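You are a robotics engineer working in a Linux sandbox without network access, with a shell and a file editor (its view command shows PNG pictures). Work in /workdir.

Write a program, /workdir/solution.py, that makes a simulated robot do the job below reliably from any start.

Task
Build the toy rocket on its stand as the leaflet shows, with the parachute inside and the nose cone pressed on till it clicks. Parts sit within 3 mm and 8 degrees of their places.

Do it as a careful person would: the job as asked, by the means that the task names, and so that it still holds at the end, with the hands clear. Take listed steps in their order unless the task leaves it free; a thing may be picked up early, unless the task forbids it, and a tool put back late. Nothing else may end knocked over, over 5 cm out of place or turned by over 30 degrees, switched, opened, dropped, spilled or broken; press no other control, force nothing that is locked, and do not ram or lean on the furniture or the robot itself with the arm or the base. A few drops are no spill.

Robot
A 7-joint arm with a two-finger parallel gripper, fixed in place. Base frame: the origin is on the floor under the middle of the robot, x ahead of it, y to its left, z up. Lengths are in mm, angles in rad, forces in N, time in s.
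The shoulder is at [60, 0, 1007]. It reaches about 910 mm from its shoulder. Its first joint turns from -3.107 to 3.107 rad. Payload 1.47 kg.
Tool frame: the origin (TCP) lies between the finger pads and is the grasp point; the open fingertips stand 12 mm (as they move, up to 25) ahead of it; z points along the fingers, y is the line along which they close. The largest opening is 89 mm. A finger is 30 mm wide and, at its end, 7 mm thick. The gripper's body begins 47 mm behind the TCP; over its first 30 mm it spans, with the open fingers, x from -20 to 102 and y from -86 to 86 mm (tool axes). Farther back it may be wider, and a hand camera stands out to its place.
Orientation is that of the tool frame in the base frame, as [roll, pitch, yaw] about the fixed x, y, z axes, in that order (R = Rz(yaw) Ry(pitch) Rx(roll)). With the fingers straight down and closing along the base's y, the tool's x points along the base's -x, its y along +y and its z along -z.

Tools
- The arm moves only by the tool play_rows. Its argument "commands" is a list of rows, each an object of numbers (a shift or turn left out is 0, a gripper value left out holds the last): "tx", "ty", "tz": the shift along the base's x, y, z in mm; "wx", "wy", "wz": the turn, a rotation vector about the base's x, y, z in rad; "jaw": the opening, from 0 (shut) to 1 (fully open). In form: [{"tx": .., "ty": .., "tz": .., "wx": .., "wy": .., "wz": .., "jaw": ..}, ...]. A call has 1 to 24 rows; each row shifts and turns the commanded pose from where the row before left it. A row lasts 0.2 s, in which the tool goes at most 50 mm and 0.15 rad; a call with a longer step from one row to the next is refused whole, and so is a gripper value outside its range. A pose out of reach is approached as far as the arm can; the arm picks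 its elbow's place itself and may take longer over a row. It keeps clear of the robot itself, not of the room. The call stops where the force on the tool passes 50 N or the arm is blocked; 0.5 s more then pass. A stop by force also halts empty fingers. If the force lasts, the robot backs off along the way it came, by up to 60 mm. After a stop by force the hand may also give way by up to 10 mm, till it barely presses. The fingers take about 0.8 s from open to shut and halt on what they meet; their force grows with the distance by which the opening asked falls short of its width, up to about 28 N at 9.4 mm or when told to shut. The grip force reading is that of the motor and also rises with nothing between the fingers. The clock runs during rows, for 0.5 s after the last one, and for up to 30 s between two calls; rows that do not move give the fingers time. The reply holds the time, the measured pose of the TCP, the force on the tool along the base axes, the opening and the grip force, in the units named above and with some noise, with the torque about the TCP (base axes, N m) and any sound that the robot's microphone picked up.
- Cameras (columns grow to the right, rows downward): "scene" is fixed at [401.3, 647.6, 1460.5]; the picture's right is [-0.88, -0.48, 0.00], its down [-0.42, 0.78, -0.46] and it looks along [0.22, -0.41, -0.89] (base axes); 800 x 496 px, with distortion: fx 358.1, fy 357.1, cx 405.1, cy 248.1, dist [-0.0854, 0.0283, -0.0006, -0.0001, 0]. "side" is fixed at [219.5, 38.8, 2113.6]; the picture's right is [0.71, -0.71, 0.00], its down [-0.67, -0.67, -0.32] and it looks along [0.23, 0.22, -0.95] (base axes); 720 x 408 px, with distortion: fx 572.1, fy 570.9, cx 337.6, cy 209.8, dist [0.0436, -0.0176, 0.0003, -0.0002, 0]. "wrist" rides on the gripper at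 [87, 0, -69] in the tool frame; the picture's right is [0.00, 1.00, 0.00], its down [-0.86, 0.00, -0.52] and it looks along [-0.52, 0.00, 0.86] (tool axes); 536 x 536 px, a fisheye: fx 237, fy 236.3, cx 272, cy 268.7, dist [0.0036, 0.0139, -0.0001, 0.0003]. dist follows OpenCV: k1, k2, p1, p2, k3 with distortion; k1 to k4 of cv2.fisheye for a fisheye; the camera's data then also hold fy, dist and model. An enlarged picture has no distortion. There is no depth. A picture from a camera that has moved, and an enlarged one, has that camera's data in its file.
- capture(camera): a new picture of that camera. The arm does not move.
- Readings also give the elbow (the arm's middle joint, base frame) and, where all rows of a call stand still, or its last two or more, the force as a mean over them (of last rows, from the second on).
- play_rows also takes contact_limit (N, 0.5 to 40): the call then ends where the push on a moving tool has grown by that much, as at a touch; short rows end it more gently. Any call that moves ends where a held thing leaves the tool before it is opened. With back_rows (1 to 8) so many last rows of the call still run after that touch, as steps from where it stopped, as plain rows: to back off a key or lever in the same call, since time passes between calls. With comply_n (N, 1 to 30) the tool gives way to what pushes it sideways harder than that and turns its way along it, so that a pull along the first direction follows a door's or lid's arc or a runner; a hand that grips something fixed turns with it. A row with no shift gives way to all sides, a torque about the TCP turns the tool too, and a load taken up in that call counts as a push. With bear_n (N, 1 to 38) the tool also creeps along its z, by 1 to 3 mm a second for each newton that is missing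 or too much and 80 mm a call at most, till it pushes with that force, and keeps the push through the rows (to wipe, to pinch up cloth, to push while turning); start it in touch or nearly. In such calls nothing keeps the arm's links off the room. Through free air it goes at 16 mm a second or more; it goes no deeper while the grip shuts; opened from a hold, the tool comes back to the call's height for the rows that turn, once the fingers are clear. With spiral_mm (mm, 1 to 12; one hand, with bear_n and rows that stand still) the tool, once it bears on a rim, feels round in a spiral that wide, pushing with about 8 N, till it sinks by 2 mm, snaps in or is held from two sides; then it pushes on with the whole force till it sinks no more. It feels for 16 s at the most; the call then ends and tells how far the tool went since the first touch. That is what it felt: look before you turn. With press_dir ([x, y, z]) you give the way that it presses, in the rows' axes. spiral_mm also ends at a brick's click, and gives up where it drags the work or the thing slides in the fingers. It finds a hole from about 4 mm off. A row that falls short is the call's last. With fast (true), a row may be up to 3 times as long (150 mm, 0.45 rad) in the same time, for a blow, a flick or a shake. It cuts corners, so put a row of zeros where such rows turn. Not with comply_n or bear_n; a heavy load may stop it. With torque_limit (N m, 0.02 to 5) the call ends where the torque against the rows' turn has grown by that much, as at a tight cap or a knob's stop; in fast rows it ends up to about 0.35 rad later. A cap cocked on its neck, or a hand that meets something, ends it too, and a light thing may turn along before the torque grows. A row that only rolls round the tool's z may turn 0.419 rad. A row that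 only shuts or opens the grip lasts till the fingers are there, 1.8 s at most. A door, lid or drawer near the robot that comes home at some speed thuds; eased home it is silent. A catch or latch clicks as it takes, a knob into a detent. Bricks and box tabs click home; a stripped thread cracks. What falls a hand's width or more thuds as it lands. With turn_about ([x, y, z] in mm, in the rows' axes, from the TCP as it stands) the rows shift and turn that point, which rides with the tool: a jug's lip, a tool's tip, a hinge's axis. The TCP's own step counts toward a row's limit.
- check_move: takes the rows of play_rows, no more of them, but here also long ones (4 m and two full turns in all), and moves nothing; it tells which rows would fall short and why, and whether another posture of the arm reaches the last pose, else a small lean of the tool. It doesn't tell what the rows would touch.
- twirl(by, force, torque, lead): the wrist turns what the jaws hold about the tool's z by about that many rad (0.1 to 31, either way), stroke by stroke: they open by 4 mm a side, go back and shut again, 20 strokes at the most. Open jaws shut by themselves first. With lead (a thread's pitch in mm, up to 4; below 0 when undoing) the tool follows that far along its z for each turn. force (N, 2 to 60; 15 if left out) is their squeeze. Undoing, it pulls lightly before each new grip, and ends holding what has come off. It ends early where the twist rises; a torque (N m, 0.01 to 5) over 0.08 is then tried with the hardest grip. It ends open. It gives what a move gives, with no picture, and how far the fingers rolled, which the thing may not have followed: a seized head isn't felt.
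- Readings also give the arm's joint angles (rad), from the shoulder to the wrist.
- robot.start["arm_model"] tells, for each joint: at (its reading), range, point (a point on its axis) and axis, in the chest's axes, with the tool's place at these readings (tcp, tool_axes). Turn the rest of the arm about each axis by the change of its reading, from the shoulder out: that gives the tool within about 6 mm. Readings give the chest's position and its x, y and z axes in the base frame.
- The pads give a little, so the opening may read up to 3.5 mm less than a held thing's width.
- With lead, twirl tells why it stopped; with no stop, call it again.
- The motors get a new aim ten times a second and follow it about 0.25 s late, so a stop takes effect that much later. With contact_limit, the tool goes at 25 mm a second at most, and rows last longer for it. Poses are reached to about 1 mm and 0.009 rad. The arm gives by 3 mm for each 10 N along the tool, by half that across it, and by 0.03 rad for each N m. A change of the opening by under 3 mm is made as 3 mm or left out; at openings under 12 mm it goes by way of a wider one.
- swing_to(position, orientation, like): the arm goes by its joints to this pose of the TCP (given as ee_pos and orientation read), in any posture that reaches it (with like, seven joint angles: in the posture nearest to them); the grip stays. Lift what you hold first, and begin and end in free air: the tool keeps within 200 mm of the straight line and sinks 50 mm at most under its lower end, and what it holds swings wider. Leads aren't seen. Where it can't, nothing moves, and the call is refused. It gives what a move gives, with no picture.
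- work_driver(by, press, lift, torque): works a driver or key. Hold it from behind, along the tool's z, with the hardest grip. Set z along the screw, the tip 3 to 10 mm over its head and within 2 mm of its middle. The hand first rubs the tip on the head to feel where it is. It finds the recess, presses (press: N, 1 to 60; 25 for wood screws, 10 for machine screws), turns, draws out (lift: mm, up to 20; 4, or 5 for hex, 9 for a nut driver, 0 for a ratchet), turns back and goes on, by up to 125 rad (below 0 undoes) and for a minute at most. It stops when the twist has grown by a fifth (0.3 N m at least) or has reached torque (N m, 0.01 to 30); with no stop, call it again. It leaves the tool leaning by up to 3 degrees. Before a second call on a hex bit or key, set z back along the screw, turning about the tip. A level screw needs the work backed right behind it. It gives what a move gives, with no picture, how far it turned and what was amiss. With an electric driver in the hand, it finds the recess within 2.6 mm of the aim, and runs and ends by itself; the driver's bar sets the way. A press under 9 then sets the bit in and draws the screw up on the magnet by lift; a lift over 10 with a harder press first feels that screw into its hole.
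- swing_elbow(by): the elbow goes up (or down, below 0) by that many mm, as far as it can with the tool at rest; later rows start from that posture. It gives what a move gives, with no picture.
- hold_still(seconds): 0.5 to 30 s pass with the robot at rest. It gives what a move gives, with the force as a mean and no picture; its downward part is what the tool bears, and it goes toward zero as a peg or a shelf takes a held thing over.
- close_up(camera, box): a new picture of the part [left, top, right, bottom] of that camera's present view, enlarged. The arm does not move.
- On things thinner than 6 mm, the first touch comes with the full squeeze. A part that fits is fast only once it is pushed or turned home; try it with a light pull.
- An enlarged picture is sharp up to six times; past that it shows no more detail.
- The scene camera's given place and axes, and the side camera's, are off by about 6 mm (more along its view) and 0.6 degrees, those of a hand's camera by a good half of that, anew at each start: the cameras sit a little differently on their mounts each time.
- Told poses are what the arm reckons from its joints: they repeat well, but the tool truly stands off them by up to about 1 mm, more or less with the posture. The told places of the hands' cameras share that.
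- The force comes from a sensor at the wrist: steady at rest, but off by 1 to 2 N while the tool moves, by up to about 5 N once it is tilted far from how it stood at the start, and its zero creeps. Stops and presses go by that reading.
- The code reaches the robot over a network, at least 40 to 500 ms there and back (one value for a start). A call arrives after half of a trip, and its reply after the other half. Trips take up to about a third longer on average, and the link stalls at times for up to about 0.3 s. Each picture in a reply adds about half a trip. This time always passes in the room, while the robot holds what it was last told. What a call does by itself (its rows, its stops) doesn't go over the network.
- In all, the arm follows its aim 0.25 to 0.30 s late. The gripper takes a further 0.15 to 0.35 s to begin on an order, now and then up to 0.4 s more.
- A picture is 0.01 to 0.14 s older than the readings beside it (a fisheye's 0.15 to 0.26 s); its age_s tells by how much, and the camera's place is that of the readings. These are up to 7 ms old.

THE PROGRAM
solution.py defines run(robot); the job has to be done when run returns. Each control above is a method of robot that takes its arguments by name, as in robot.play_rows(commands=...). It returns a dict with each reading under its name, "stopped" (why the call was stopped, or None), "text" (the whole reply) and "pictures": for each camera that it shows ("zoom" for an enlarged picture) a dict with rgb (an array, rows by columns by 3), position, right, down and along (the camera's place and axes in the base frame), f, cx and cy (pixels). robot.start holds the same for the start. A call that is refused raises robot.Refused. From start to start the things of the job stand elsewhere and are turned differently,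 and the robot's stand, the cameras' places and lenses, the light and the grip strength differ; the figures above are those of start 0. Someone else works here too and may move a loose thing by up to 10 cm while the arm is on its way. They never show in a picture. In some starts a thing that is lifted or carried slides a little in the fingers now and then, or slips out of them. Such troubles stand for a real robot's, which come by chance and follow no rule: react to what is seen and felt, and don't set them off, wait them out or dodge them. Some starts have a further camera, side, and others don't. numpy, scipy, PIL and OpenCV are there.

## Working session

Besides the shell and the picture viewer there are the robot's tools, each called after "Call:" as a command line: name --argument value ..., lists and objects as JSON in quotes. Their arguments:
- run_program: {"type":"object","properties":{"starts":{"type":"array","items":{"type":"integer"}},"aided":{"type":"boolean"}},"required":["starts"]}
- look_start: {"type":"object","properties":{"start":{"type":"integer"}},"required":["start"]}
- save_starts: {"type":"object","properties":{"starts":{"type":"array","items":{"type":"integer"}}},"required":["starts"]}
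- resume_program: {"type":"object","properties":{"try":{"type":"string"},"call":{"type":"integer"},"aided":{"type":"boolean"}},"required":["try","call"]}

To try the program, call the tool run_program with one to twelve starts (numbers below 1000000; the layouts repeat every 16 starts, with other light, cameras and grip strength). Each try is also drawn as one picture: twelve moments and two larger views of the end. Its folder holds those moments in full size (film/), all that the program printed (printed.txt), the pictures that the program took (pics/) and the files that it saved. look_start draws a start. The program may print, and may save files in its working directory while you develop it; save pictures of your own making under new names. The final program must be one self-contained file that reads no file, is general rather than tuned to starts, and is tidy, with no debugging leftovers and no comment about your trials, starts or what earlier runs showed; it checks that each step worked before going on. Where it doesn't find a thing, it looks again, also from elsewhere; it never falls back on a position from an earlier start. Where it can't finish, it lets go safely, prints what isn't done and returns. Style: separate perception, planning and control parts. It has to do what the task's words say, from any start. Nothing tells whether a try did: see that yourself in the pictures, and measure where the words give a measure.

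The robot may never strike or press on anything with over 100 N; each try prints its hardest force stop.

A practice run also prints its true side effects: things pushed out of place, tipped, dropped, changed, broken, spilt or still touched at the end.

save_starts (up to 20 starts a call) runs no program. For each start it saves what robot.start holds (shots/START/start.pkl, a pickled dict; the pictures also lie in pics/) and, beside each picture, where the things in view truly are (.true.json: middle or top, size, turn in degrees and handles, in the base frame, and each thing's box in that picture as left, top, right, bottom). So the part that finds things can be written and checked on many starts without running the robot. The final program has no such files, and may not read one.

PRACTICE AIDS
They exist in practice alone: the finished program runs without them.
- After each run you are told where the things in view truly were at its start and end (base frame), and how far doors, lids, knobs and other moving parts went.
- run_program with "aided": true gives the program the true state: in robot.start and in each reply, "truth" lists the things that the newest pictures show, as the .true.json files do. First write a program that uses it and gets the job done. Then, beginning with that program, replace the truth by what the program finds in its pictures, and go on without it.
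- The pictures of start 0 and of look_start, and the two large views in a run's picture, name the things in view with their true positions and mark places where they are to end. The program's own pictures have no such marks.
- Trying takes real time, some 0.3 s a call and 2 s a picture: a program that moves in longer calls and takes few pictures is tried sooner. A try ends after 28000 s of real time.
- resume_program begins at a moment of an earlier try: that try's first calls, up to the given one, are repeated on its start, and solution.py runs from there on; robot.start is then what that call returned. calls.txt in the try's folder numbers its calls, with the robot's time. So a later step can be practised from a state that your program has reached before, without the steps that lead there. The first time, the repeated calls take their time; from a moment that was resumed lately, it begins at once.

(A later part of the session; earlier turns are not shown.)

```bash
cd /workdir; cut_() { sed 's/ q \[[^]]*\]//' | cut -c1-190; }; grep -n "" runs/019_start0/trace.txt | sed -n '/#7[89] /,/#95 /p' | cut -d: -f2- | grep -v "fit  fin" | cut_; echo; grep -B7 -A3 "^#141 " runs/019_start0/trace.txt | cut_; echo; grep -B4 -A3 "^#147 " runs/019_start4/trace.txt | cut_
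```

```text
#136 t210 play_rows 1 [-0.6, -0.3, -0.1]   -> [670.0, 108.7, 837.1] F [-0.1, -0.3, -0.3] w 25.2 | 
#137 t213 play_rows 10 [0.0, -0.0, -43.2] {'contact_limit': 6}  -> [669.4, 108.6, 793.7] F [-0.2, -0.3, -0.2] w 25.2 | 
#138 t214 play_rows 1 [0.0, 0.0, 0.0]  [0.0] -> [669.4, 108.6, 793.6] F [-0.2, -0.4, -0.2] w 2.9 | 
#139 t216 play_rows 6 [0.0, 0.0, 30.0]   -> [669.3, 108.7, 824.2] F [0.2, -0.5, -0.4] w 3.1 | 
>> insert tail section
>> travel
#140 t218 play_rows 6 [0.0, -0.0, 100.0]   -> [669.3, 109.0, 923.9] F [-0.3, -0.4, -0.7] w 2.9 | 
#141 t220 swing_to 0 [0.0, 0.0, 0.0]   -> [493.7, 450.3, 923.8] F [-5.8, 6.3, -1.7] w 0.0 | heard: thud stopped: the held thing left the tool; the commanded pose is now the measured one
  swing wanted [1.3, 0.6, 0.0, 1.4, 0.0, 1.2, 1.2] got [0.8, 0.6, 0.0, 1.4, 0.0, 1.2, 1.1]
PRINT Trying again: the fin slipped out of the fingers
#142 t222 play_rows 5 [0.5, -0.4, 30.0]   -> [501.4, 442.0, 953.4] F [-0.1, -0.2, -0.3] w 0.0 | 

#145 t210 play_rows 1 [0.0, 0.0, 0.0]  [0.0] -> [447.7, -482.1, 792.7] F [-0.1, -0.0, 0.0] w 2.9 | 
#146 t212 play_rows 6 [-0.0, -0.0, 30.0]   -> [447.9, -482.5, 823.6] F [0.1, -0.1, -0.2] w 2.0 | 
>> insert tail section
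>> travel
#147 t213 play_rows 6 [0.0, 0.0, 100.0]   -> [447.7, -482.2, 851.0] F [0.0, -0.1, -0.2] w 0.0 | stopped in row 2: the held thing left the tool; the commanded pose is now the measured one
PRINT Trying again: the fin slipped out of the fingers
#148 t215 play_rows 5 [0.0, 0.0, 30.0]   -> [447.7, -482.3, 880.8] F [0.1, -0.1, 0.1] w 0.0 | 
>> advance fin tail section
```

View /workdir/runs/019_start0/film.png

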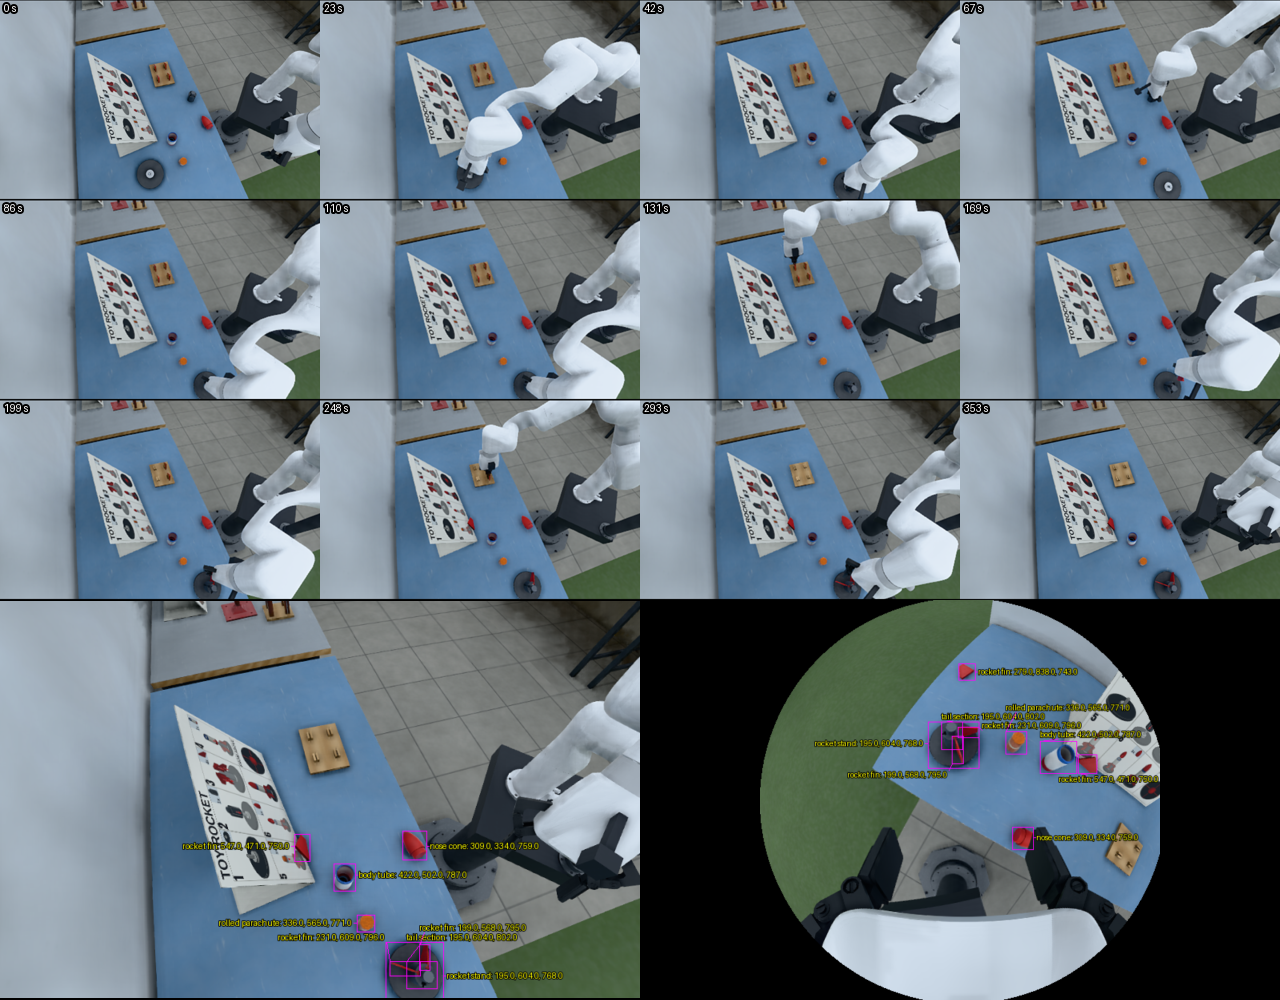

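```bash
cd /workdir/dev; wc -l src/*.py; cat src/00_head.py src/10_geometry.py src/20_parts.py
```

```text
    8 src/00_head.py
  181 src/10_geometry.py
  237 src/20_parts.py
  190 src/30_camera.py
  164 src/40_survey.py
   75 src/45_refine.py
   94 src/50_kinematics.py
  294 src/60_plan.py
  158 src/70_arm.py
  522 src/80_job.py
 1923 total
import copy
import itertools
import math

import cv2
import numpy as np
from scipy.spatial.transform import Rotation

# ======================================================================================
# Geometry
# ======================================================================================

UP = np.array([0.0, 0.0, 1.0])


def unit(v):
    v = np.asarray(v, float)
    return v / np.maximum(np.linalg.norm(v, axis=-1, keepdims=True), 1e-12)


def turn(vector):
    """Rotation matrix of a rotation vector."""
    return Rotation.from_rotvec(np.asarray(vector, float)).as_matrix()


def turn_vector(matrix):
    return Rotation.from_matrix(matrix).as_rotvec()


def heading(angle):
    return np.array([math.cos(angle), math.sin(angle), 0.0])


def bearing(v):
    return math.atan2(v[1], v[0])


def wrap(angle, period=2 * math.pi):
    return (angle + period / 2) % period - period / 2


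def angle_between(a, b):
    return math.acos(float(np.clip(unit(a) @ unit(b), -1, 1)))


def align(a, b):
    """The smallest rotation that takes direction a to direction b."""
    return turn(unit(np.cross(a, b)) * angle_between(a, b))


class Pose:
    """A rigid transform. `a @ b` chains two of them, `a(points)` maps points."""

    def __init__(self, R=None, p=(0, 0, 0)):
        self.R = np.eye(3) if R is None else np.asarray(R, float)
        self.p = np.array(p, float)

    @staticmethod
    def upright(x, y, z, yaw=0.0):
        return Pose(turn(UP * yaw), (x, y, z))

    def __matmul__(self, other):
        return Pose(self.R @ other.R, self(other.p))

    def __call__(self, points):
        return np.asarray(points, float) @ self.R.T + self.p

    def inv(self):
        return Pose(self.R.T, -self.R.T @ self.p)

    def shifted(self, step):
        return Pose(self.R, self.p + step)

    def turned(self, rotation, about=None):
        about = self.p if about is None else about
        return Pose(rotation @ self.R, about + rotation @ (self.p - about))

    def between(self, other, share):
        rotation = turn(share * turn_vector(other.R @ self.R.T))
        return Pose(rotation @ self.R, self.p + share * (other.p - self.p))

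    @property
    def yaw(self):
        return bearing(self.R[:, 0])

    @property
    def axis(self):
        return self.R[:, 2]


class Shape:
    """A part as a camera sees it: sharp edges, a turned outline, and faces that hide things."""

    def __init__(self, roughness=0.0):
        self.roughness = roughness      # how far (mm) the true edges may stray from the drawn ones
        self.points = np.zeros((0, 3))
        self.tangents = np.zeros((0, 3))
        self.profile = np.zeros((0, 4))
        self.faces = np.zeros((0, 3, 3))

    def _add(self, points, tangents):
        self.points = np.vstack([self.points, points])
        self.tangents = np.vstack([self.tangents, tangents])
        return self

    def line(self, a, b, step=1.0):
        a, b = np.array(a, float), np.array(b, float)
        count = max(2, int(round(np.linalg.norm(b - a) / step)))
        share = (np.arange(count)[:, None] + 0.5) / count
        return self._add(a + share * (b - a), np.tile(unit(b - a), (count, 1)))

    def chain(self, corners, step=1.0, closed=False):
        corners = list(corners) + ([corners[0]] if closed else [])
        for a, b in zip(corners, corners[1:]):
            self.line(a, b, step)
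        return self

    def ring(self, radius, z, count=72, start=0.0, span=2 * math.pi):
        a = start + span * (np.arange(count) + 0.5) / count
        c, s = np.cos(a), np.sin(a)
        return self._add(np.c_[radius * c, radius * s, z + 0 * a], np.c_[-s, c, 0 * a])

    def flank(self, profile, step=1.5):
        """A turned surface (radius, height; rising) whose outline depends on the view."""
        profile = np.array(profile, float)
        normals = unit(np.diff(profile, axis=0)[:, ::-1] * [1, -1])
        for a, b, normal in zip(profile, profile[1:], normals):
            count = max(1, int(round(np.linalg.norm(b - a) / step)))
            share = (np.arange(count)[:, None] + 0.5) / count
            self.profile = np.vstack([self.profile, np.c_[a + share * (b - a), np.tile(normal, (count, 1))]])
        for corner, below, above in zip(profile[1:], normals, normals[1:]):
            fan = unit(np.linspace(below, above, 14)[1:-1])
            self.profile = np.vstack([self.profile, np.c_[np.tile(corner, (len(fan), 1)), fan]])
        return self

    def _loft(self, low, high):
        low, high = np.array(low, float), np.array(high, float)
        after_low, after_high = np.roll(low, -1, 0), np.roll(high, -1, 0)
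        self.faces = np.concatenate([self.faces, np.stack([low, after_low, high], 1),
                                     np.stack([high, after_low, after_high], 1)])

    def turned_solid(self, profile, sides=20):
        a = np.arange(sides) * 2 * math.pi / sides
        rings = [np.c_[r * np.cos(a), r * np.sin(a), z + 0 * a] for r, z in profile]
        for low, high in zip(rings, rings[1:]):
            self._loft(low, high)
        return self

    def prism(self, low, high):
        """A convex solid between two polygons."""
        self._loft(low, high)
        for cap in (low, high):
            fan = [[cap[0], b, c] for b, c in zip(cap[1:], cap[2:])]
            self.faces = np.concatenate([self.faces, np.array(fan, float)])
        return self

    def box(self, x, y, z):
        base = [(x[0], y[0]), (x[1], y[0]), (x[1], y[1]), (x[0], y[1])]
        return self.prism([(*c, z[0]) for c in base], [(*c, z[1]) for c in base])

    def outline(self, eye):
        """Points and tangents of all edges, hidden ones included, for an eye in the part's frame."""
        points, tangents = [self.points], [self.tangents]
        r, z, nr, nz = self.profile.T
        cosine = (r - nz * (eye[2] - z) / np.maximum(nr, 1e-6)) / max(math.hypot(eye[0], eye[1]), 1e-6)
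        ok = np.abs(cosine) < 0.97
        for side in (-1, 1):
            a = bearing(eye) + side * np.arccos(cosine[ok])
            p = np.c_[r[ok] * np.cos(a), r[ok] * np.sin(a), z[ok]]
            normal = np.c_[nr[ok] * np.cos(a), nr[ok] * np.sin(a), nz[ok]]
            points.append(p)
            tangents.append(unit(np.cross(normal, p - eye)))
        return np.vstack(points), np.vstack(tangents)


def hidden(eye, points, faces, slack=0.4):
    """Which points lie behind one of the triangles, seen from the eye."""
    if not len(faces) or not len(points):
        return np.zeros(len(points), bool)
    a, b, c = (faces - eye).transpose(1, 0, 2)
    ab, bc, ca = np.cross(a, b), np.cross(b, c), np.cross(c, a)
    volume = np.einsum('ij,ij->i', ab, c)
    keep = np.abs(volume) > 1e-6
    rays = (points - eye).astype(np.float32)
    u, v, w = (rays @ (m[keep] / volume[keep, None]).T.astype(np.float32) for m in (ab, bc, ca))
    beyond = 1 + slack / np.linalg.norm(rays, axis=1, keepdims=True)
    return ((u >= 0) & (v >= 0) & (w >= 0) & (u + v + w > beyond)).any(1)


# ======================================================================================
# The kit and the hand, measured in mm
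# ======================================================================================

TABLE = 740.0                       # height of the table's top
QUARTER = math.pi / 2


class Solid:
    """A box, or the cylinder along z that just fits into it, for collision tests."""

    def __init__(self, x, y, z, turned=False, pose=None):
        self.spans = np.array([x, y, z], float)
        self.turned = turned
        self.pose = pose or Pose()
        self.skins = {}

    @staticmethod
    def cylinder(radius, low, high):
        return Solid((-radius, radius), (-radius, radius), (low, high), turned=True)

    def at(self, pose):
        other = copy.copy(self)
        other.pose = pose @ self.pose
        return other

    def distance(self, points):
        half = (self.spans[:, 1] - self.spans[:, 0]) / 2
        q = np.abs((points - self.pose.p) @ self.pose.R - self.spans.mean(1))
        if self.turned:
            q, half = np.stack([np.hypot(q[..., 0], q[..., 1]), q[..., 2]], -1), half[1:]
        q = q - half
        return np.linalg.norm(np.maximum(q, 0), axis=-1) + np.minimum(q.max(-1), 0)

    def skin(self, step):
        """Points on the surface, about `step` apart."""
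        if step not in self.skins:
            ticks = [np.linspace(a, b, max(2, math.ceil((b - a) / step) + 1)) for a, b in self.spans]
            if self.turned:
                size = self.spans[0, 1]
                around = np.linspace(0, 2 * math.pi, max(12, math.ceil(2 * math.pi * size / step)), endpoint=False)
                points = [size * heading(a) + UP * z for a in around for z in ticks[2]] + [UP * z for z in self.spans[2]]
            else:
                grid = np.stack(np.meshgrid(*ticks), -1).reshape(-1, 3)
                points = grid[((grid == self.spans[:, 0]) | (grid == self.spans[:, 1])).any(1)]
            self.skins[step] = np.array(points)
        return self.pose(self.skins[step])


class Part:
    """A kind of thing: its looks, its bulk, and the ways in which it can rest on the table."""

    def __init__(self, name, shape, solids, colour, period=0.0, lying=()):
        self.name, self.shape, self.solids, self.colour = name, shape, solids, colour
        self.period = period        # the turn about its z that leaves it as it was; 0 if round
        self.skin = np.vstack([solid.skin(9.0) for solid in solids])
        self.centre = (self.skin.min(0) + self.skin.max(0)) / 2
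        self.height = self.skin[:, 2].max()
        self.rests = [Pose(None, -self.centre * [1, 1, 0])]
        self.rests += [Pose(turn(tilt), UP * height - turn(tilt) @ self.centre) for tilt, height in lying]

    def distance(self, points):
        return np.min([solid.distance(points) for solid in self.solids], axis=0)


def make_stand():
    def square(half, z):
        return [(half, half, z), (-half, half, z), (-half, -half, z), (half, -half, z)]
    foot, neck, tip = square(4, 26), square(4, 51.7), square(2.33, 56)
    shape = Shape().ring(60, 12, 100).ring(58, 14, 100).ring(60, 3.7, 60).ring(17, 25.2, 50).ring(16.4, 26, 50)
    for corners in (foot, neck, tip):
        shape.chain(corners, 0.7, closed=True)
    for corners in zip(foot, neck, tip):
        shape.chain(corners)
    shape.prism(foot, neck).prism(neck, tip)
    shape.turned_solid([(0, 0), (60, 0), (60, 12), (58, 14), (17, 14), (17, 25.2), (16.4, 26), (0, 26)])
    solids = [Solid.cylinder(60, 0, 14), Solid.cylinder(17, 14, 26), Solid.cylinder(5, 26, 56)]
    return Part('stand', shape, solids, 'dark', QUARTER)


def make_tail():
    shape, rim, gap = Shape(), 20.93, math.asin(1.75 / 21)
    mouth = [(rim, -1.75), (16.92, -1.75), (16.92, -4.25), (12.05, -4.25),
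             (12.05, 4.25), (16.92, 4.25), (16.92, 1.75), (rim, 1.75)]
    for k in range(4):
        slot = Pose.upright(0, 0, 0, k * QUARTER)
        shape.chain(slot([(x, y, 56) for x, y in mouth]), 0.8)
        shape.chain(slot([(rim, -1.75, 56), (rim, -1.75, 4), (rim, 1.75, 4), (rim, 1.75, 56)]), 2.0)
        shape.ring(21, 56, 18, k * QUARTER + gap, QUARTER - 2 * gap)
    shape.ring(21, 0.5, 60).ring(11.5, 71, 36).ring(10, 73, 48)
    shape.flank([(21, 0), (21, 56)], 2.0).flank([(11.5, 56), (11.5, 71)])
    shape.turned_solid([(0, 0), (20.9, 0), (20.9, 56), (11.4, 56), (11.4, 71), (9.9, 73), (0, 73)], 24)
    solids = [Solid.cylinder(21, 0, 56), Solid.cylinder(11.5, 56, 73)]
    return Part('tail section', shape, solids, 'dark', QUARTER, [((0, QUARTER, 0), 21)])


def make_fin():
    """The origin is under the free face of the bar that runs in the slot; x points to the fin's tip."""
    bar, half, plate, top = 4.12, 3.82, 1.46, 51.2
    outline = [(bar, top), (10.45, top), (47.5, 19.65), (47.5, 0), (bar, 0)]
    shape = Shape(0.05)
    for s in (-1, 1):
        shape.chain([(x, s * plate, z) for x, z in outline])
        shape.chain([(bar, s * plate, top), (bar, s * half, top), (0, s * half, top), (0, s * half, 2.6),
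                     (1.2, s * 2.8, 0)])
        shape.line((bar, s * half, top), (bar, s * half, 2.6))
    for x, y, z in ((0, half, top), (1.2, 2.8, 0), (47.5, plate, 19.65), (47.5, plate, 0), (bar, half, top)):
        shape.line((x, -y, z), (x, y, z), 0.4)
    shape.prism(*[[(x, y, z) for x, z in outline] for y in (0.03 - plate, plate - 0.03)])
    shape.box((0.03, bar - 0.03), (0.03 - half, half - 0.03), (2.6, top))
    solids = [Solid((0, 11), (-4, 4), (0, top)), Solid((11, 30), (-2, 2), (0, 44)), Solid((30, 47.5), (-2, 2), (0, 29))]
    return Part('fin', shape, solids, 'red', 2 * math.pi, [((side * QUARTER, 0, 0), 2.8) for side in (-1, 1)])


def make_tube():
    shape = Shape().ring(21, 0.5, 60).ring(21, 18.3, 60).ring(21, 83.5, 60).ring(21, 94.6, 80)
    shape.ring(17.8, 94.4, 80).ring(17.8, 83.4, 50).flank([(21, 0.5), (21, 94.6)], 2.0)
    shape.turned_solid([(0, 0), (20.9, 0), (20.9, 94.6), (17.9, 94.4), (17.9, 18), (0, 18)], 24)
    return Part('body tube', shape, [Solid.cylinder(21, 0, 95)], 'white', 0, [((0, QUARTER, 0), 21)])


def make_parachute():
    shape = Shape(0.5).ring(15.3, 2, 40).ring(14.8, 61.8, 60).ring(16, 28.5, 40).ring(15.7, 33.5, 40)
    shape.flank([(15.55, 2), (15.55, 60)], 2.0)
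    shape.turned_solid([(0, 2), (15.2, 2), (15.2, 60), (14.5, 61.8), (0, 61.8)])
    return Part('parachute', shape, [Solid.cylinder(16, 0, 62)], 'orange', 0, [((0, QUARTER, 0), 16)])


def make_nose():
    plug = [(16, 0), (17.5, 1.9), (17.5, 12)]
    ogive = [(21, 12), (21, 28), (19.6, 41), (16.2, 53.3), (10.4, 65.3), (2.7, 74)]
    shape = Shape(0.1).ring(16, 0, 60).ring(21, 12, 72).ring(2.7, 74, 12).flank(plug, 1.0).flank(ogive, 1.0)
    shape.turned_solid([(0, 0)] + [(r - 0.1, z) for r, z in plug + ogive] + [(0, 74)])
    solids = [Solid.cylinder(17.5, 0, 12), Solid.cylinder(21, 12, 42), Solid.cylinder(17, 42, 60),
              Solid.cylinder(9, 60, 74)]
    return Part('nose cone', shape, solids, 'red', 0, [((0, 1.72, 0), 19.3)])


FIN_PLACES = [Pose(None, (x - 21.75, y, 12)) for x in (-42, 42) for y in (-32, 32)]


def make_holder():
    shape = Shape().chain([(-85, -60, 12), (85, -60, 12), (85, 60, 12), (-85, 60, 12)], 3.0, closed=True)
    solids = [Solid((-85, 85), (-60, 60), (0, 12))]
    for place in FIN_PLACES:
        x, y, _ = place.p
        solids.append(Solid((x + 12, x + 40), (y - 9, y + 9), (12, 24)))
        for side in (-1, 1):
            shape.box((x + 12, x + 40), (y + side * 1.8, y + side * 9), (12, 24))
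    return Part('fin holder', shape, solids, 'wood', math.pi)


def make_leaflet():
    """The origin is the middle of the board's foot; x points from the reader to the back."""
    lean = Pose(turn([0, 0.42, 0]))
    corners = lean([(0, -210, 310), (0, -210, 0), (0, 210, 0), (0, 210, 310)])
    solids = [Solid((0, 12), (-210, 210), (0, 312), pose=lean), Solid((0, 195), (-210, 210), (0, 10)),
              Solid((40, 150), (-210, 210), (10, 90))]
    return Part('leaflet', Shape().chain(corners, 6.0), solids, 'white', math.pi)


STAND, TAIL, FIN, TUBE = make_stand(), make_tail(), make_fin(), make_tube()
PARACHUTE, NOSE, HOLDER, LEAFLET = make_parachute(), make_nose(), make_holder(), make_leaflet()

FULL_OPENING = 88.8
CAMERA_MOUNT = Pose(Rotation.from_euler('zy', [QUARTER, -0.5438]).as_matrix(), (86.7, 0, -70))


def finger_setback(width):
    """The fingers swing on links, so their tips draw back as they open."""
    return 55 - math.sqrt(55 ** 2 - (width / 2 - 9.16) ** 2)


def fingertip(width):
    return 23.2 - finger_setback(width)


def hand_shape(width):
    """The fingers' outline and the faces of the hand that block the camera's view (tool frame)."""
    shape, back = Shape(), finger_setback(width)
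    for side in (-1, 1):
        finger = Pose(np.diag([1, side, 1]), (0, side * width / 2, -back))
        for a, b in (((16.25, 2.2, 21.16), (16.25, 6.6, 21.16)), ((16.25, 6.88, 18), (16.25, 6.88, 7)),
                     ((8.26, 13.83, 10), (8.26, 13.83, -12)), ((8.26, 9, 12.15), (8.26, 13.3, 12.15)),
                     ((12, -0.06, 22.35), (-12, -0.06, 22.35)), ((-14.2, -0.06, 20), (-14.2, -0.06, -10))):
            shape.line(finger(a), finger(b), 0.6)
        for x, y, z in (((-14.1, 14.1), (0.05, 1.6), (-13, 22.2)), ((-16.1, 16.1), (1.6, 6.8), (-15, 21.1)),
                        ((-8.2, 8.2), (6.8, 13.7), (-15, 12)), ((-16, 16), (1.6, 26), (-50, -15))):
            shape.box(x, side * (width / 2 + np.array(y)), np.array(z) - back)
    return shape.box((-20, 22), (-52, 52), (-90, -46))


def hand_solids(width):
    """The fingers, and the rest of the hand with the wrist (tool frame)."""
    tip, half = fingertip(width), width / 2
    fingers, rest = [], []
    for side in (-1, 1):
        def span(a, b):
            return sorted((side * a, side * b))
        fingers.append(Solid((-16.3, 16.3), span(half, half + 7), (tip - 38, tip)))
        fingers.append(Solid((-9, 9), span(half + 7, half + 14), (tip - 38, tip - 10)))
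        rest.append(Solid((-17, 17), span(half + 2, half + 22), (tip - 54, tip - 38)))
        rest.append(Solid((-17, 17), span(min(half + 2, 20), half + 38), (-80, tip - 54)))
    rest += [Solid((-20, 22), (-52, 52), (-80, -47)), Solid((-38, 38), (-52, 52), (-150, -80)),
             Solid((-14, 14), (-14, 14), (-16, 14), pose=CAMERA_MOUNT), Solid((38, 80), (-6, 6), (-125, -80)),
             Solid((-62, -38), (-20, 20), (-135, -78)), Solid.cylinder(46, -290, -150)]
    return fingers, rest


class Thing:
    """A part at a pose. `slack` is by how much that pose may be off."""

    def __init__(self, part, pose=None, slack=8.0):
        self.part, self.pose, self.slack = part, pose, slack
        self.home = False                   # whether it is known to sit fully in its place on the rocket
        self.base = self.place = None       # what it sits on, and its seated pose in that thing's frame

    @property
    def root(self):
        return self.base.root if self.base else self

    @property
    def centre(self):
        return self.pose(self.part.centre)

    @property
    def upright(self):
        return self.pose.axis[2] > 0.9

    @property
    def solids(self):
        return [solid.at(self.pose) for solid in self.part.solids]

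    @property
    def faces(self):
        return self.pose(self.part.shape.faces)
```

```bash
cd /workdir/dev; cat src/60_plan.py src/70_arm.py
```

```text
class Obstacles:
    """The table and some things on it."""

    def __init__(self, things):
        self.solids = [(solid, thing.slack) for thing in things for solid in thing.solids]
        self.centres = np.array([s.pose(s.spans.mean(1)) for s, _ in self.solids]).reshape(-1, 3)
        self.sizes = np.array([np.linalg.norm(np.ptp(s.spans, axis=1)) / 2 + slack for s, slack in self.solids])

    def gap(self, points, enough=30.0):
        """The least distance from the points to anything, up to `enough`."""
        gap = min(enough, points[:, 2].min() - TABLE - 1.0)
        nearest = np.clip(self.centres, points.min(0), points.max(0))
        for k in np.flatnonzero(np.linalg.norm(nearest - self.centres, axis=1) < self.sizes + gap):
            solid, slack = self.solids[k]
            gap = min(gap, solid.distance(points).min() - slack)
        return gap


class Hand:
    """The hand's bulk at one opening, with what it carries (tool frame)."""

    def __init__(self, width, load=None):
        fingers, rest = hand_solids(width)
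        self.fingers = np.vstack([solid.skin(6) for solid in fingers] + ([] if load is None else [load]))
        self.rest = np.vstack([solid.skin(16) for solid in rest])

    def gap(self, pose, obstacles):
        return min(obstacles.gap(pose(self.fingers)), obstacles.gap(pose(self.rest), 34) - 4)

    def height(self, pose):
        return min(pose(self.fingers)[:, 2].min(), pose(self.rest)[:, 2].min()) - TABLE


class Fitting:
    """How a part is gripped, and how it goes on its base."""

    def __init__(self, thickness, floors, places, depth, least, crown, offsets=(0,), span=0.0):
        self.thickness = thickness      # its width between the fingers
        self.floors = floors            # heights on the part that the fingers may come down to
        self.offsets = offsets          # distances of the grip from the part's z
        self.places = places            # its seated poses in the base's frame
        self.depth = depth              # how far it slides from the first touch to its seat
        self.least = least              # how far it has to be in before it may be let go
        self.crown = np.array(crown)    # where the fingertips push it home
        self.span = span                # and how far open they are for that


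def all_round(z, count=24, x=0.0):
    return [spun(Pose(None, UP * z), k * 2 * math.pi / count) @ Pose(None, (x, 0, 0)) for k in range(count)]


FITTINGS = {STAND: Fitting(8, [29], [], 0, 0, (0, 0, 56)),
            TAIL: Fitting(42, [26], all_round(26, 4), 30, 20, (0, 0, 73)),
            FIN: Fitting(2.9, [18], all_round(4, 4, 12.4), 52, 14, (15, 0, 50.2), offsets=(27.5, 34)),
            TUBE: Fitting(42, [60], all_round(56), 17, 12, (0, 0, 93.6), span=28),
            PARACHUTE: Fitting(31.5, [44], all_round(18), 77, 30, (0, 0, 79)),
            NOSE: Fitting(42, [14, 9], all_round(83), 12, 5, (0, 0, 75))}
HEADROOM = 110.0                                # the hand crosses the table this high, over any loose part
APPROACH_SPARE, RELEASE_SPARE = 22.0, 10.0      # how much wider than a part the fingers come and leave


def lean_of(pose):
    return angle_between(pose.axis, -UP)


def raised(pose, height):
    return pose.shifted(UP * height)


def backed(pose, distance):
    return pose.shifted(-pose.axis * distance)


class Grip:
    """A way to hold a part: the tool's pose in the part's frame before the fingers shut, and after."""

    def __init__(self, thickness, offset, floor, overlap, spin, pitch, roll):
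        height = floor + overlap * abs(math.cos(pitch)) + 16.3 * abs(math.sin(pitch))
        anchor = Pose(turn(UP * spin) @ turn([0, pitch, 0]) @ DOWNWARD, (offset, 0, height))
        self.shut = backed(anchor, fingertip(thickness) - overlap)
        self.open = self.shut.turned(turn([roll, 0, 0]), np.array([offset, 0, 6.0]))
        self.style = (offset, floor, overlap, pitch)


def grips(thing):
    """All the ways to hold a thing as it stands or lies, with their costs."""
    part, fitting = thing.part, FITTINGS[thing.part]
    if part is FIN or part is STAND:
        spins = np.arange(0, 6.28, math.pi if part is FIN else QUARTER)
    elif thing.upright:
        spins = np.arange(24) * math.pi / 12
    else:
        spins = bearing(thing.pose.R[2]) + np.array([0, math.pi])
    pitches = np.radians(np.arange(-42, 43, 6) if thing.upright else np.arange(-120, 121, 6))
    overlaps = [13] if thing.upright else [13, 8]
    rolls = [0, -0.035, 0.035, -0.06, 0.06] if part is FIN else [0]       # a fin has that much play in its holder
    for choice in itertools.product(fitting.offsets, fitting.floors, overlaps, spins, pitches, rolls):
        offset, _, overlap, _, _, roll = choice
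        cost = 0.05 * (13 - overlap) + 0.03 * (offset - fitting.offsets[0]) + 25 * abs(roll)
        yield cost, Grip(fitting.thickness, *choice)


class Planner:
    """Chooses grips, places and routes that are in reach and touch nothing."""

    def __init__(self, kinematics):
        self.kinematics = kinematics

    def arm_gap(self, joints, obstacles):
        _, points, axes = self.kinematics.forward(joints)
        spine = [points[5] - back * axes[4] for back in range(0, 330, 55)] + [(points[5] + points[6]) / 2]
        return obstacles.gap(np.array(spine), 85) - 55

    def strain(self, poses, hand, obstacles):
        """How awkward the worst of these tool poses is; infinite if one is out of reach or collides."""
        worst = 0.0
        for pose in poses:
            gap = hand.gap(pose, obstacles)
            joints = self.kinematics.posture(pose) if gap > 0.3 else None
            if joints is None or self.arm_gap(joints, obstacles) < 5:
                return math.inf
            worst = max(worst, 2 / (gap + 2) + self.kinematics.awkwardness(joints))
        return worst

    @staticmethod
    def shortfall(part, grip, base):
        """How far above its seat the part has to be let go, because the hand meets the base."""
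        fitting = FITTINGS[part]
        hand, alone = Hand(fitting.thickness), Obstacles([Thing(base.part, Pose(None, UP * 1000), 0.0)])
        seated = raised(fitting.places[0] @ grip, 1000)
        for height in np.arange(0, fitting.depth - fitting.least + 0.1, 1.0):
            if hand.gap(raised(seated, height), alone) > 1.4:
                return height
        return None

    @staticmethod
    def hover(tool, place, base):
        """Where the tool waits over a seat, a little aside, so that the camera sees both part and base."""
        aside = unit((tool(CAMERA_MOUNT.p) - tool.p) * [1, 1, 0])
        return raised(tool, base.part.height - place.p[2] + 16).shifted(-18 * aside)

    def placing(self, part, grip, base, places, things):
        """The best of the places for a part held with this grip: (cost, place, shortfall), or None."""
        fitting, short = FITTINGS[part], self.shortfall(part, grip, base)
        if short is None:
            return None
        obstacles = Obstacles([thing for thing in things if thing.root is not base.root or thing.base is None and thing is not base])
        hand, best = Hand(fitting.thickness + RELEASE_SPARE), None
        options = []
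        for place in places:
            stance = stance_of(base.pose @ place @ grip)
            options.append((0.15 * abs(stance[5]) + 0.5 * abs(stance[3]) + max(stance[4], 0), place))
        for cost, place in sorted(options, key=lambda entry: entry[0]):
            if best and cost >= best[0]:
                break
            tool = base.pose @ place @ grip
            last = raised(tool, short)
            cost += self.strain([last, self.hover(tool, place, base), backed(last, 45)], hand, obstacles)
            if cost < (best[0] if best else math.inf):
                best = cost, place
        return best and (best[0] + (0.8 + 0.01 * short) * (short > 0), best[1], short)

    def picking(self, thing, things, rate_placing):
        """The best grip on a thing, or None. `rate_placing(tool)` is the cost of putting it down again."""
        obstacles = Obstacles([other for other in things if other is not thing])
        itself = Obstacles([Thing(thing.part, thing.pose, 0.0)])
        hand = Hand(FITTINGS[thing.part].thickness + APPROACH_SPARE)
        options, placings, best, bound = [], {}, (math.inf, None), math.inf
        for cost, grip in grips(thing):
            tool = thing.pose @ grip.open
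            if lean_of(tool) < 0.9:
                cost += 3 * lean_of(tool) ** 2 + 1.5 * lean_of(grip.shut) ** 2 + 0.1 * abs(stance_of(tool)[5])
                options.append((cost, grip))
        for cost, grip in sorted(options, key=lambda entry: entry[0]):
            tool = thing.pose @ grip.open
            if cost >= bound:
                break
            if itself.gap(tool(hand.rest)) < 5:
                continue
            cost += self.strain([tool, self.approach(thing, tool), self.lifted(thing, tool)], hand, obstacles)
            if cost < best[0]:
                key = grip if thing.part.period else grip.style
                if key not in placings:
                    placings[key] = rate_placing(grip.shut)
                if cost + placings[key] < best[0]:
                    best, bound = (cost + placings[key], grip), cost + min(placings[key], 1.0)
        return best[1]

    @staticmethod
    def approach(thing, tool):
        """The tool's pose just before the fingers come level with the thing."""
        nearest = tool.inv()(thing.pose(thing.part.skin))[:, 2].min()
        return backed(tool, fingertip(FITTINGS[thing.part].thickness) - nearest + 10)

    @staticmethod
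    def lifted(thing, tool):
        """The tool's pose once the thing is off its support; a fin leaves its holder along the pads."""
        way = UP - (UP @ tool.R[:, 1]) * tool.R[:, 1]
        return tool.shifted(way * {FIN: 30, STAND: 8}.get(thing.part, 20))

    def pushing(self, thing, things):
        """The tool's pose, in the seated thing's frame, with the fingertips on its crown; or None."""
        fitting, seat = FITTINGS[thing.part], thing.base.pose @ thing.place
        hand = Hand(fitting.span)
        obstacles = Obstacles([Thing(other.part, other.pose, 0.0 if other.base else other.slack)
                               for other in things if other is not thing])
        crown, best = seat(fitting.crown), (math.inf, None)
        for lean in (0, 0.15, 0.3):
            for spin in np.arange(24) * math.pi / 12:
                sideways = heading(azimuth(crown) + QUARTER)
                tool = Pose(turn(-lean * sideways) @ turn(UP * (seat.yaw + spin)) @ DOWNWARD, crown)
                tool = backed(tool, fingertip(fitting.span))
                cost = 5 * lean + 0.15 * abs(stance_of(tool)[5])
                if cost < best[0]:
                    cost += self.strain([tool, raised(tool, thing.pose.p[2] - seat.p[2] + 25)], hand, obstacles)
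                    best = min(best, (cost, seat.inv() @ tool), key=lambda entry: entry[0])
        return best[1]

    @staticmethod
    def site(stand, things, table):
        """The nearest free spot for the stand where the hand can work all round it; or None."""
        points = plane_grid((-600, -700), (800, 700), 15).reshape(-1, 3)
        reach = np.hypot(*(points - SHOULDER)[:, :2].T)
        points = points[(reach > 420) & (reach < 620) & (table.depth(points) > 80)]
        room = np.min([thing.part.distance(thing.pose.inv()(points + UP * 5)) - 45 * (thing.part is LEAFLET)
                       for thing in things], axis=0)
        cost = np.linalg.norm(points - stand.pose.p, axis=1) + 5 * np.maximum(0, 115 - room)
        cost[room < 75] = math.inf
        return Pose(stand.pose.R, points[np.argmin(cost)]) if np.isfinite(cost).any() else None

    def lookout(self, point, hand, obstacles):
        """A tool pose from which the camera looks down on a point."""
        for height, back in itertools.product((150, 200, 260, 320), (95, 150, 30)):
            distance = np.clip(radius(point) - back, 290, 620)
            pose = pose_of([*(SHOULDER + distance * heading(azimuth(point)))[:2], TABLE + height, 0, -0.3, 0])
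            if hand.gap(pose, obstacles) > 25 and self.kinematics.posture(pose) is not None:
                return pose
        raise Trouble('there is no place to look from')

    def waypoint(self, stance, height, inward):
        """A stance lifted to a height and drawn in, at least as far as the arm's reach asks."""
        point = np.r_[stance[:2], max(stance[2], height)]
        for pull in np.arange(inward, 250, 20):
            distance = max(radius(point) - pull, min(radius(point), 400))
            lifted = np.r_[(SHOULDER + distance * heading(azimuth(point)))[:2], point[2], stance[3:]]
            if self.kinematics.posture(pose_of(lifted)) is not None:
                break
        return lifted

    def route(self, joints, start, goal, hand, obstacles, headroom, by_joints):
        """A way from the stance `start` to the tool pose `goal`: up, across and down; None if there is none.

        It is a list of stances, each with the posture to swing into, or with None for a straight move.
        Swinging across keeps the elbow up, which straight moves let wander to the side.
        """
        end = stance_of(goal)
        ends = [(pose.p, hand.gap(pose, obstacles), hand.height(pose)) for pose in (pose_of(start), goal)]

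        def clear(pose, q, least):
            need = min([14] + [gap - 1 + 0.15 * np.linalg.norm(pose.p - p) for p, gap, _ in ends])
            floor = min([headroom] + [low - 3 + 1.5 * max(0, math.hypot(*(pose.p - p)[:2]) - 30) for p, _, low in ends])
            return (hand.gap(pose, obstacles) >= max(need, least) and hand.height(pose) >= floor
                    and self.arm_gap(q, obstacles) >= 0)

        def follow(stances, swung):
            legs, q = [], joints
            for k, (a, b) in enumerate(zip(stances, stances[1:])):
                if k == swung:
                    posture = self.kinematics.posture(pose_of(b))
                    if posture is None or not all(clear(self.kinematics.forward(step)[0], step, 24)
                                                  for step in np.linspace(q, posture, 30)):
                        return None
                    q = posture
                    legs.append((b, posture))
                elif np.abs(a - b).max() > 1e-6:
                    for pose in blend(a, b, 22):
                        q, miss = self.kinematics.solve(pose, q, 6)
                        if miss > 3 or not clear(pose, q, -math.inf):
                            return None
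                    legs.append((b, None))
            return legs

        def ways():
            short = np.linalg.norm((end - start)[:2]) < 130 and np.linalg.norm((end - start)[3:]) < 1.2
            if short or not by_joints:
                yield [start, end], None
            for swung, inward in itertools.product((1, None) if by_joints else (None,), (0, 120)):
                for height in np.arange(min(start[2], end[2]), TABLE + 420, 25):
                    yield [start, self.waypoint(start, height, inward), self.waypoint(end, height, inward), end], swung

        return next((legs for legs in itertools.starmap(follow, ways()) if legs is not None), None)

# ======================================================================================
# Control: the arm, the jaws and the cameras
# ======================================================================================

class Trouble(Exception):
    """A step did not work out."""


def blend(start, goal, speed):
    """Poses, one a row, from one stance to another, starting and ending gently."""
    a, b = pose_of(start), pose_of(goal)
    swing = abs(goal[5] - start[5] + azimuth(b.p) - azimuth(a.p)) + 1.3 * np.linalg.norm((goal - start)[3:5])
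    length = max(np.linalg.norm(b.p - a.p) / speed, swing / 0.125)
    speeds = [1.0] * math.ceil(length) if length < 0.3 else [0.3, 0.7] + [1.0] * max(0, math.ceil(length - 2)) + [0.7, 0.3]
    return [pose_of(start + share * (goal - start)) for share in np.cumsum(speeds) / sum(speeds)]


class Arm:
    """Moves the tool, and keeps the last readings."""

    def __init__(self, robot):
        self.robot = robot
        self.reading = robot.start
        self.aim = self.pose
        self.heard = ''

    @property
    def pose(self):
        return Pose(Rotation.from_euler('xyz', self.reading['orientation']).as_matrix(), self.reading['ee_pos'])

    @property
    def joints(self):
        return np.array(self.reading['joint angles'], float)

    @property
    def stance(self):
        q = self.joints
        return stance_of(self.aim, q[0] + q[2] - q[6] - azimuth(self.aim.p) if abs(q[6]) > 2 else 0.0)

    @property
    def width(self):
        return float(self.reading['width'])

    @property
    def force(self):
        return np.array(self.reading.get('mean force', self.reading['ft_force']), float)

    @property
    def clicked(self):
        return 'snap' in self.heard or 'click' in self.heard

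    def call(self, control, **arguments):
        try:
            self.reading = getattr(self.robot, control)(**arguments)
        except self.robot.Refused as refusal:
            raise Trouble(f'{control} was refused: {refusal}')
        self.heard += self.reading['text'].lower()
        return self.reading['stopped']

    def play(self, poses, opening=None, rest=1, **options):
        """Runs through the poses, one a row. Returns why it was stopped, or None."""
        rows, last = [], self.aim
        for pose in poses:
            step = np.r_[pose.p - last.p, turn_vector(pose.R @ last.R.T)]
            count = max(1, math.ceil(np.linalg.norm(step[:3]) / 49), math.ceil(np.linalg.norm(step[3:]) / 0.148))
            rows += [dict(zip(('tx', 'ty', 'tz', 'wx', 'wy', 'wz'), (step / count).tolist())) for _ in range(count)]
            last = pose
        if opening is not None:
            rows[0]['jaw'] = min(1.0, opening / FULL_OPENING)
        rows += [{'tx': 0.0}] * rest
        size = math.ceil(len(rows) / math.ceil(len(rows) / 24))
        for first in range(0, len(rows), size):
            stopped = self.call('play_rows', commands=rows[first:first + size], **options)
            if not stopped and 'out of reach' in self.reading['text']:
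                stopped = 'out of reach'
            if stopped:
                self.aim = self.pose
                return stopped
        self.aim = last
        return None

    def slide(self, goal, speed, **options):
        """A short straight move at `speed` mm a row."""
        count = max(1, math.ceil(np.linalg.norm(goal.p - self.aim.p) / speed),
                    math.ceil(np.linalg.norm(turn_vector(goal.R @ self.aim.R.T)) / 0.08))
        return self.play([self.aim.between(goal, (k + 1) / count) for k in range(count)], **options)

    def settle(self, goal, point, tolerance):
        """Nudges the tool till a point of the tool frame stands right over its place at `goal`.

        The joints move in steps that are worth most of a millimetre, so this takes a few tries.
        """
        for attempt in range(4):
            error = goal(point) - self.pose(point)
            if math.hypot(error[0], error[1]) < tolerance * (1 + 0.25 * attempt) and abs(error[2]) < 1.2:
                return
            wobble = UP * 0.5 * (-1) ** attempt
            self.play([self.aim.shifted(0.7 * error * [1, 1, 0.6] + wobble)], rest=2)

    def set_jaws(self, opening):
        self.call('play_rows', commands=[{'jaw': min(1.0, opening / FULL_OPENING)}])

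    def wait(self, seconds=0.5):
        self.call('hold_still', seconds=seconds)

    def swing(self, pose, joints):
        """Goes to a pose by the joints, into the posture given."""
        stopped = self.call('swing_to', position=pose.p.tolist(), like=joints.tolist(),
                            orientation=Rotation.from_matrix(pose.R).as_euler('xyz').tolist())
        self.aim = self.pose if stopped else pose
        return stopped


class Eyes:
    """Takes pictures and gives them their best known pose in the base frame."""

    def __init__(self, robot, arm):
        self.robot, self.arm = robot, arm
        self.lens = robot.start['pictures']['wrist']
        self.mount = CAMERA_MOUNT
        self.calibrated = False
        self.offsets = []

    def _posed(self, data):
        """The hand camera's picture, and the tool's pose when it was taken."""
        tool = Picture(data).pose @ CAMERA_MOUNT.inv()
        self.offsets = self.offsets[-11:] + [self.arm.pose.p - tool.p]
        tool = tool.shifted(np.median(self.offsets, axis=0))
        return Picture(data, tool @ self.mount), tool

    def whole(self, camera='wrist'):
        data = self.robot.capture(camera=camera)['pictures'][camera]
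        return self._posed(data)[0] if camera == 'wrist' else Picture(data)

    def calibrate(self):
        """Measures how the camera sits on the hand, by the open fingers, unless that is done."""
        if self.calibrated:
            return
        finger = np.array([[15, 52, 10], [-15, 44, 10], [-15, 44, -22], [8, 58, -24]])
        pictures = [self.close(self.arm.pose(finger * [1, side, 1]), 12)[0] for side in (-1, 1)]
        mount, share = fit_mount(pictures, self.arm.width)
        if share > 0.6:
            self.mount, self.calibrated = mount, share > 0.8

    def close(self, points, margin):
        """An enlarged picture of these points (base frame) and of `margin` mm around them."""
        view = Picture(self.lens, self.arm.pose @ self.mount)
        pixels = view.project(points)
        pixels = pixels[view.shows(pixels)]
        if not len(pixels):
            raise Trouble('the place is out of the hand camera\'s view')
        pad = margin * view.scale(np.mean(points, axis=0))
        middle = (pixels.min(0) + pixels.max(0)) / 2
        half = max((pixels.max(0) - pixels.min(0)).max() / 2 + pad, 45)
        box = np.clip(np.r_[middle - half, middle + half], 0, view.rgb.shape[0] - 1)
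        return self._posed(self.robot.close_up(camera='wrist', box=box.round().tolist())['pictures']['zoom'])
```

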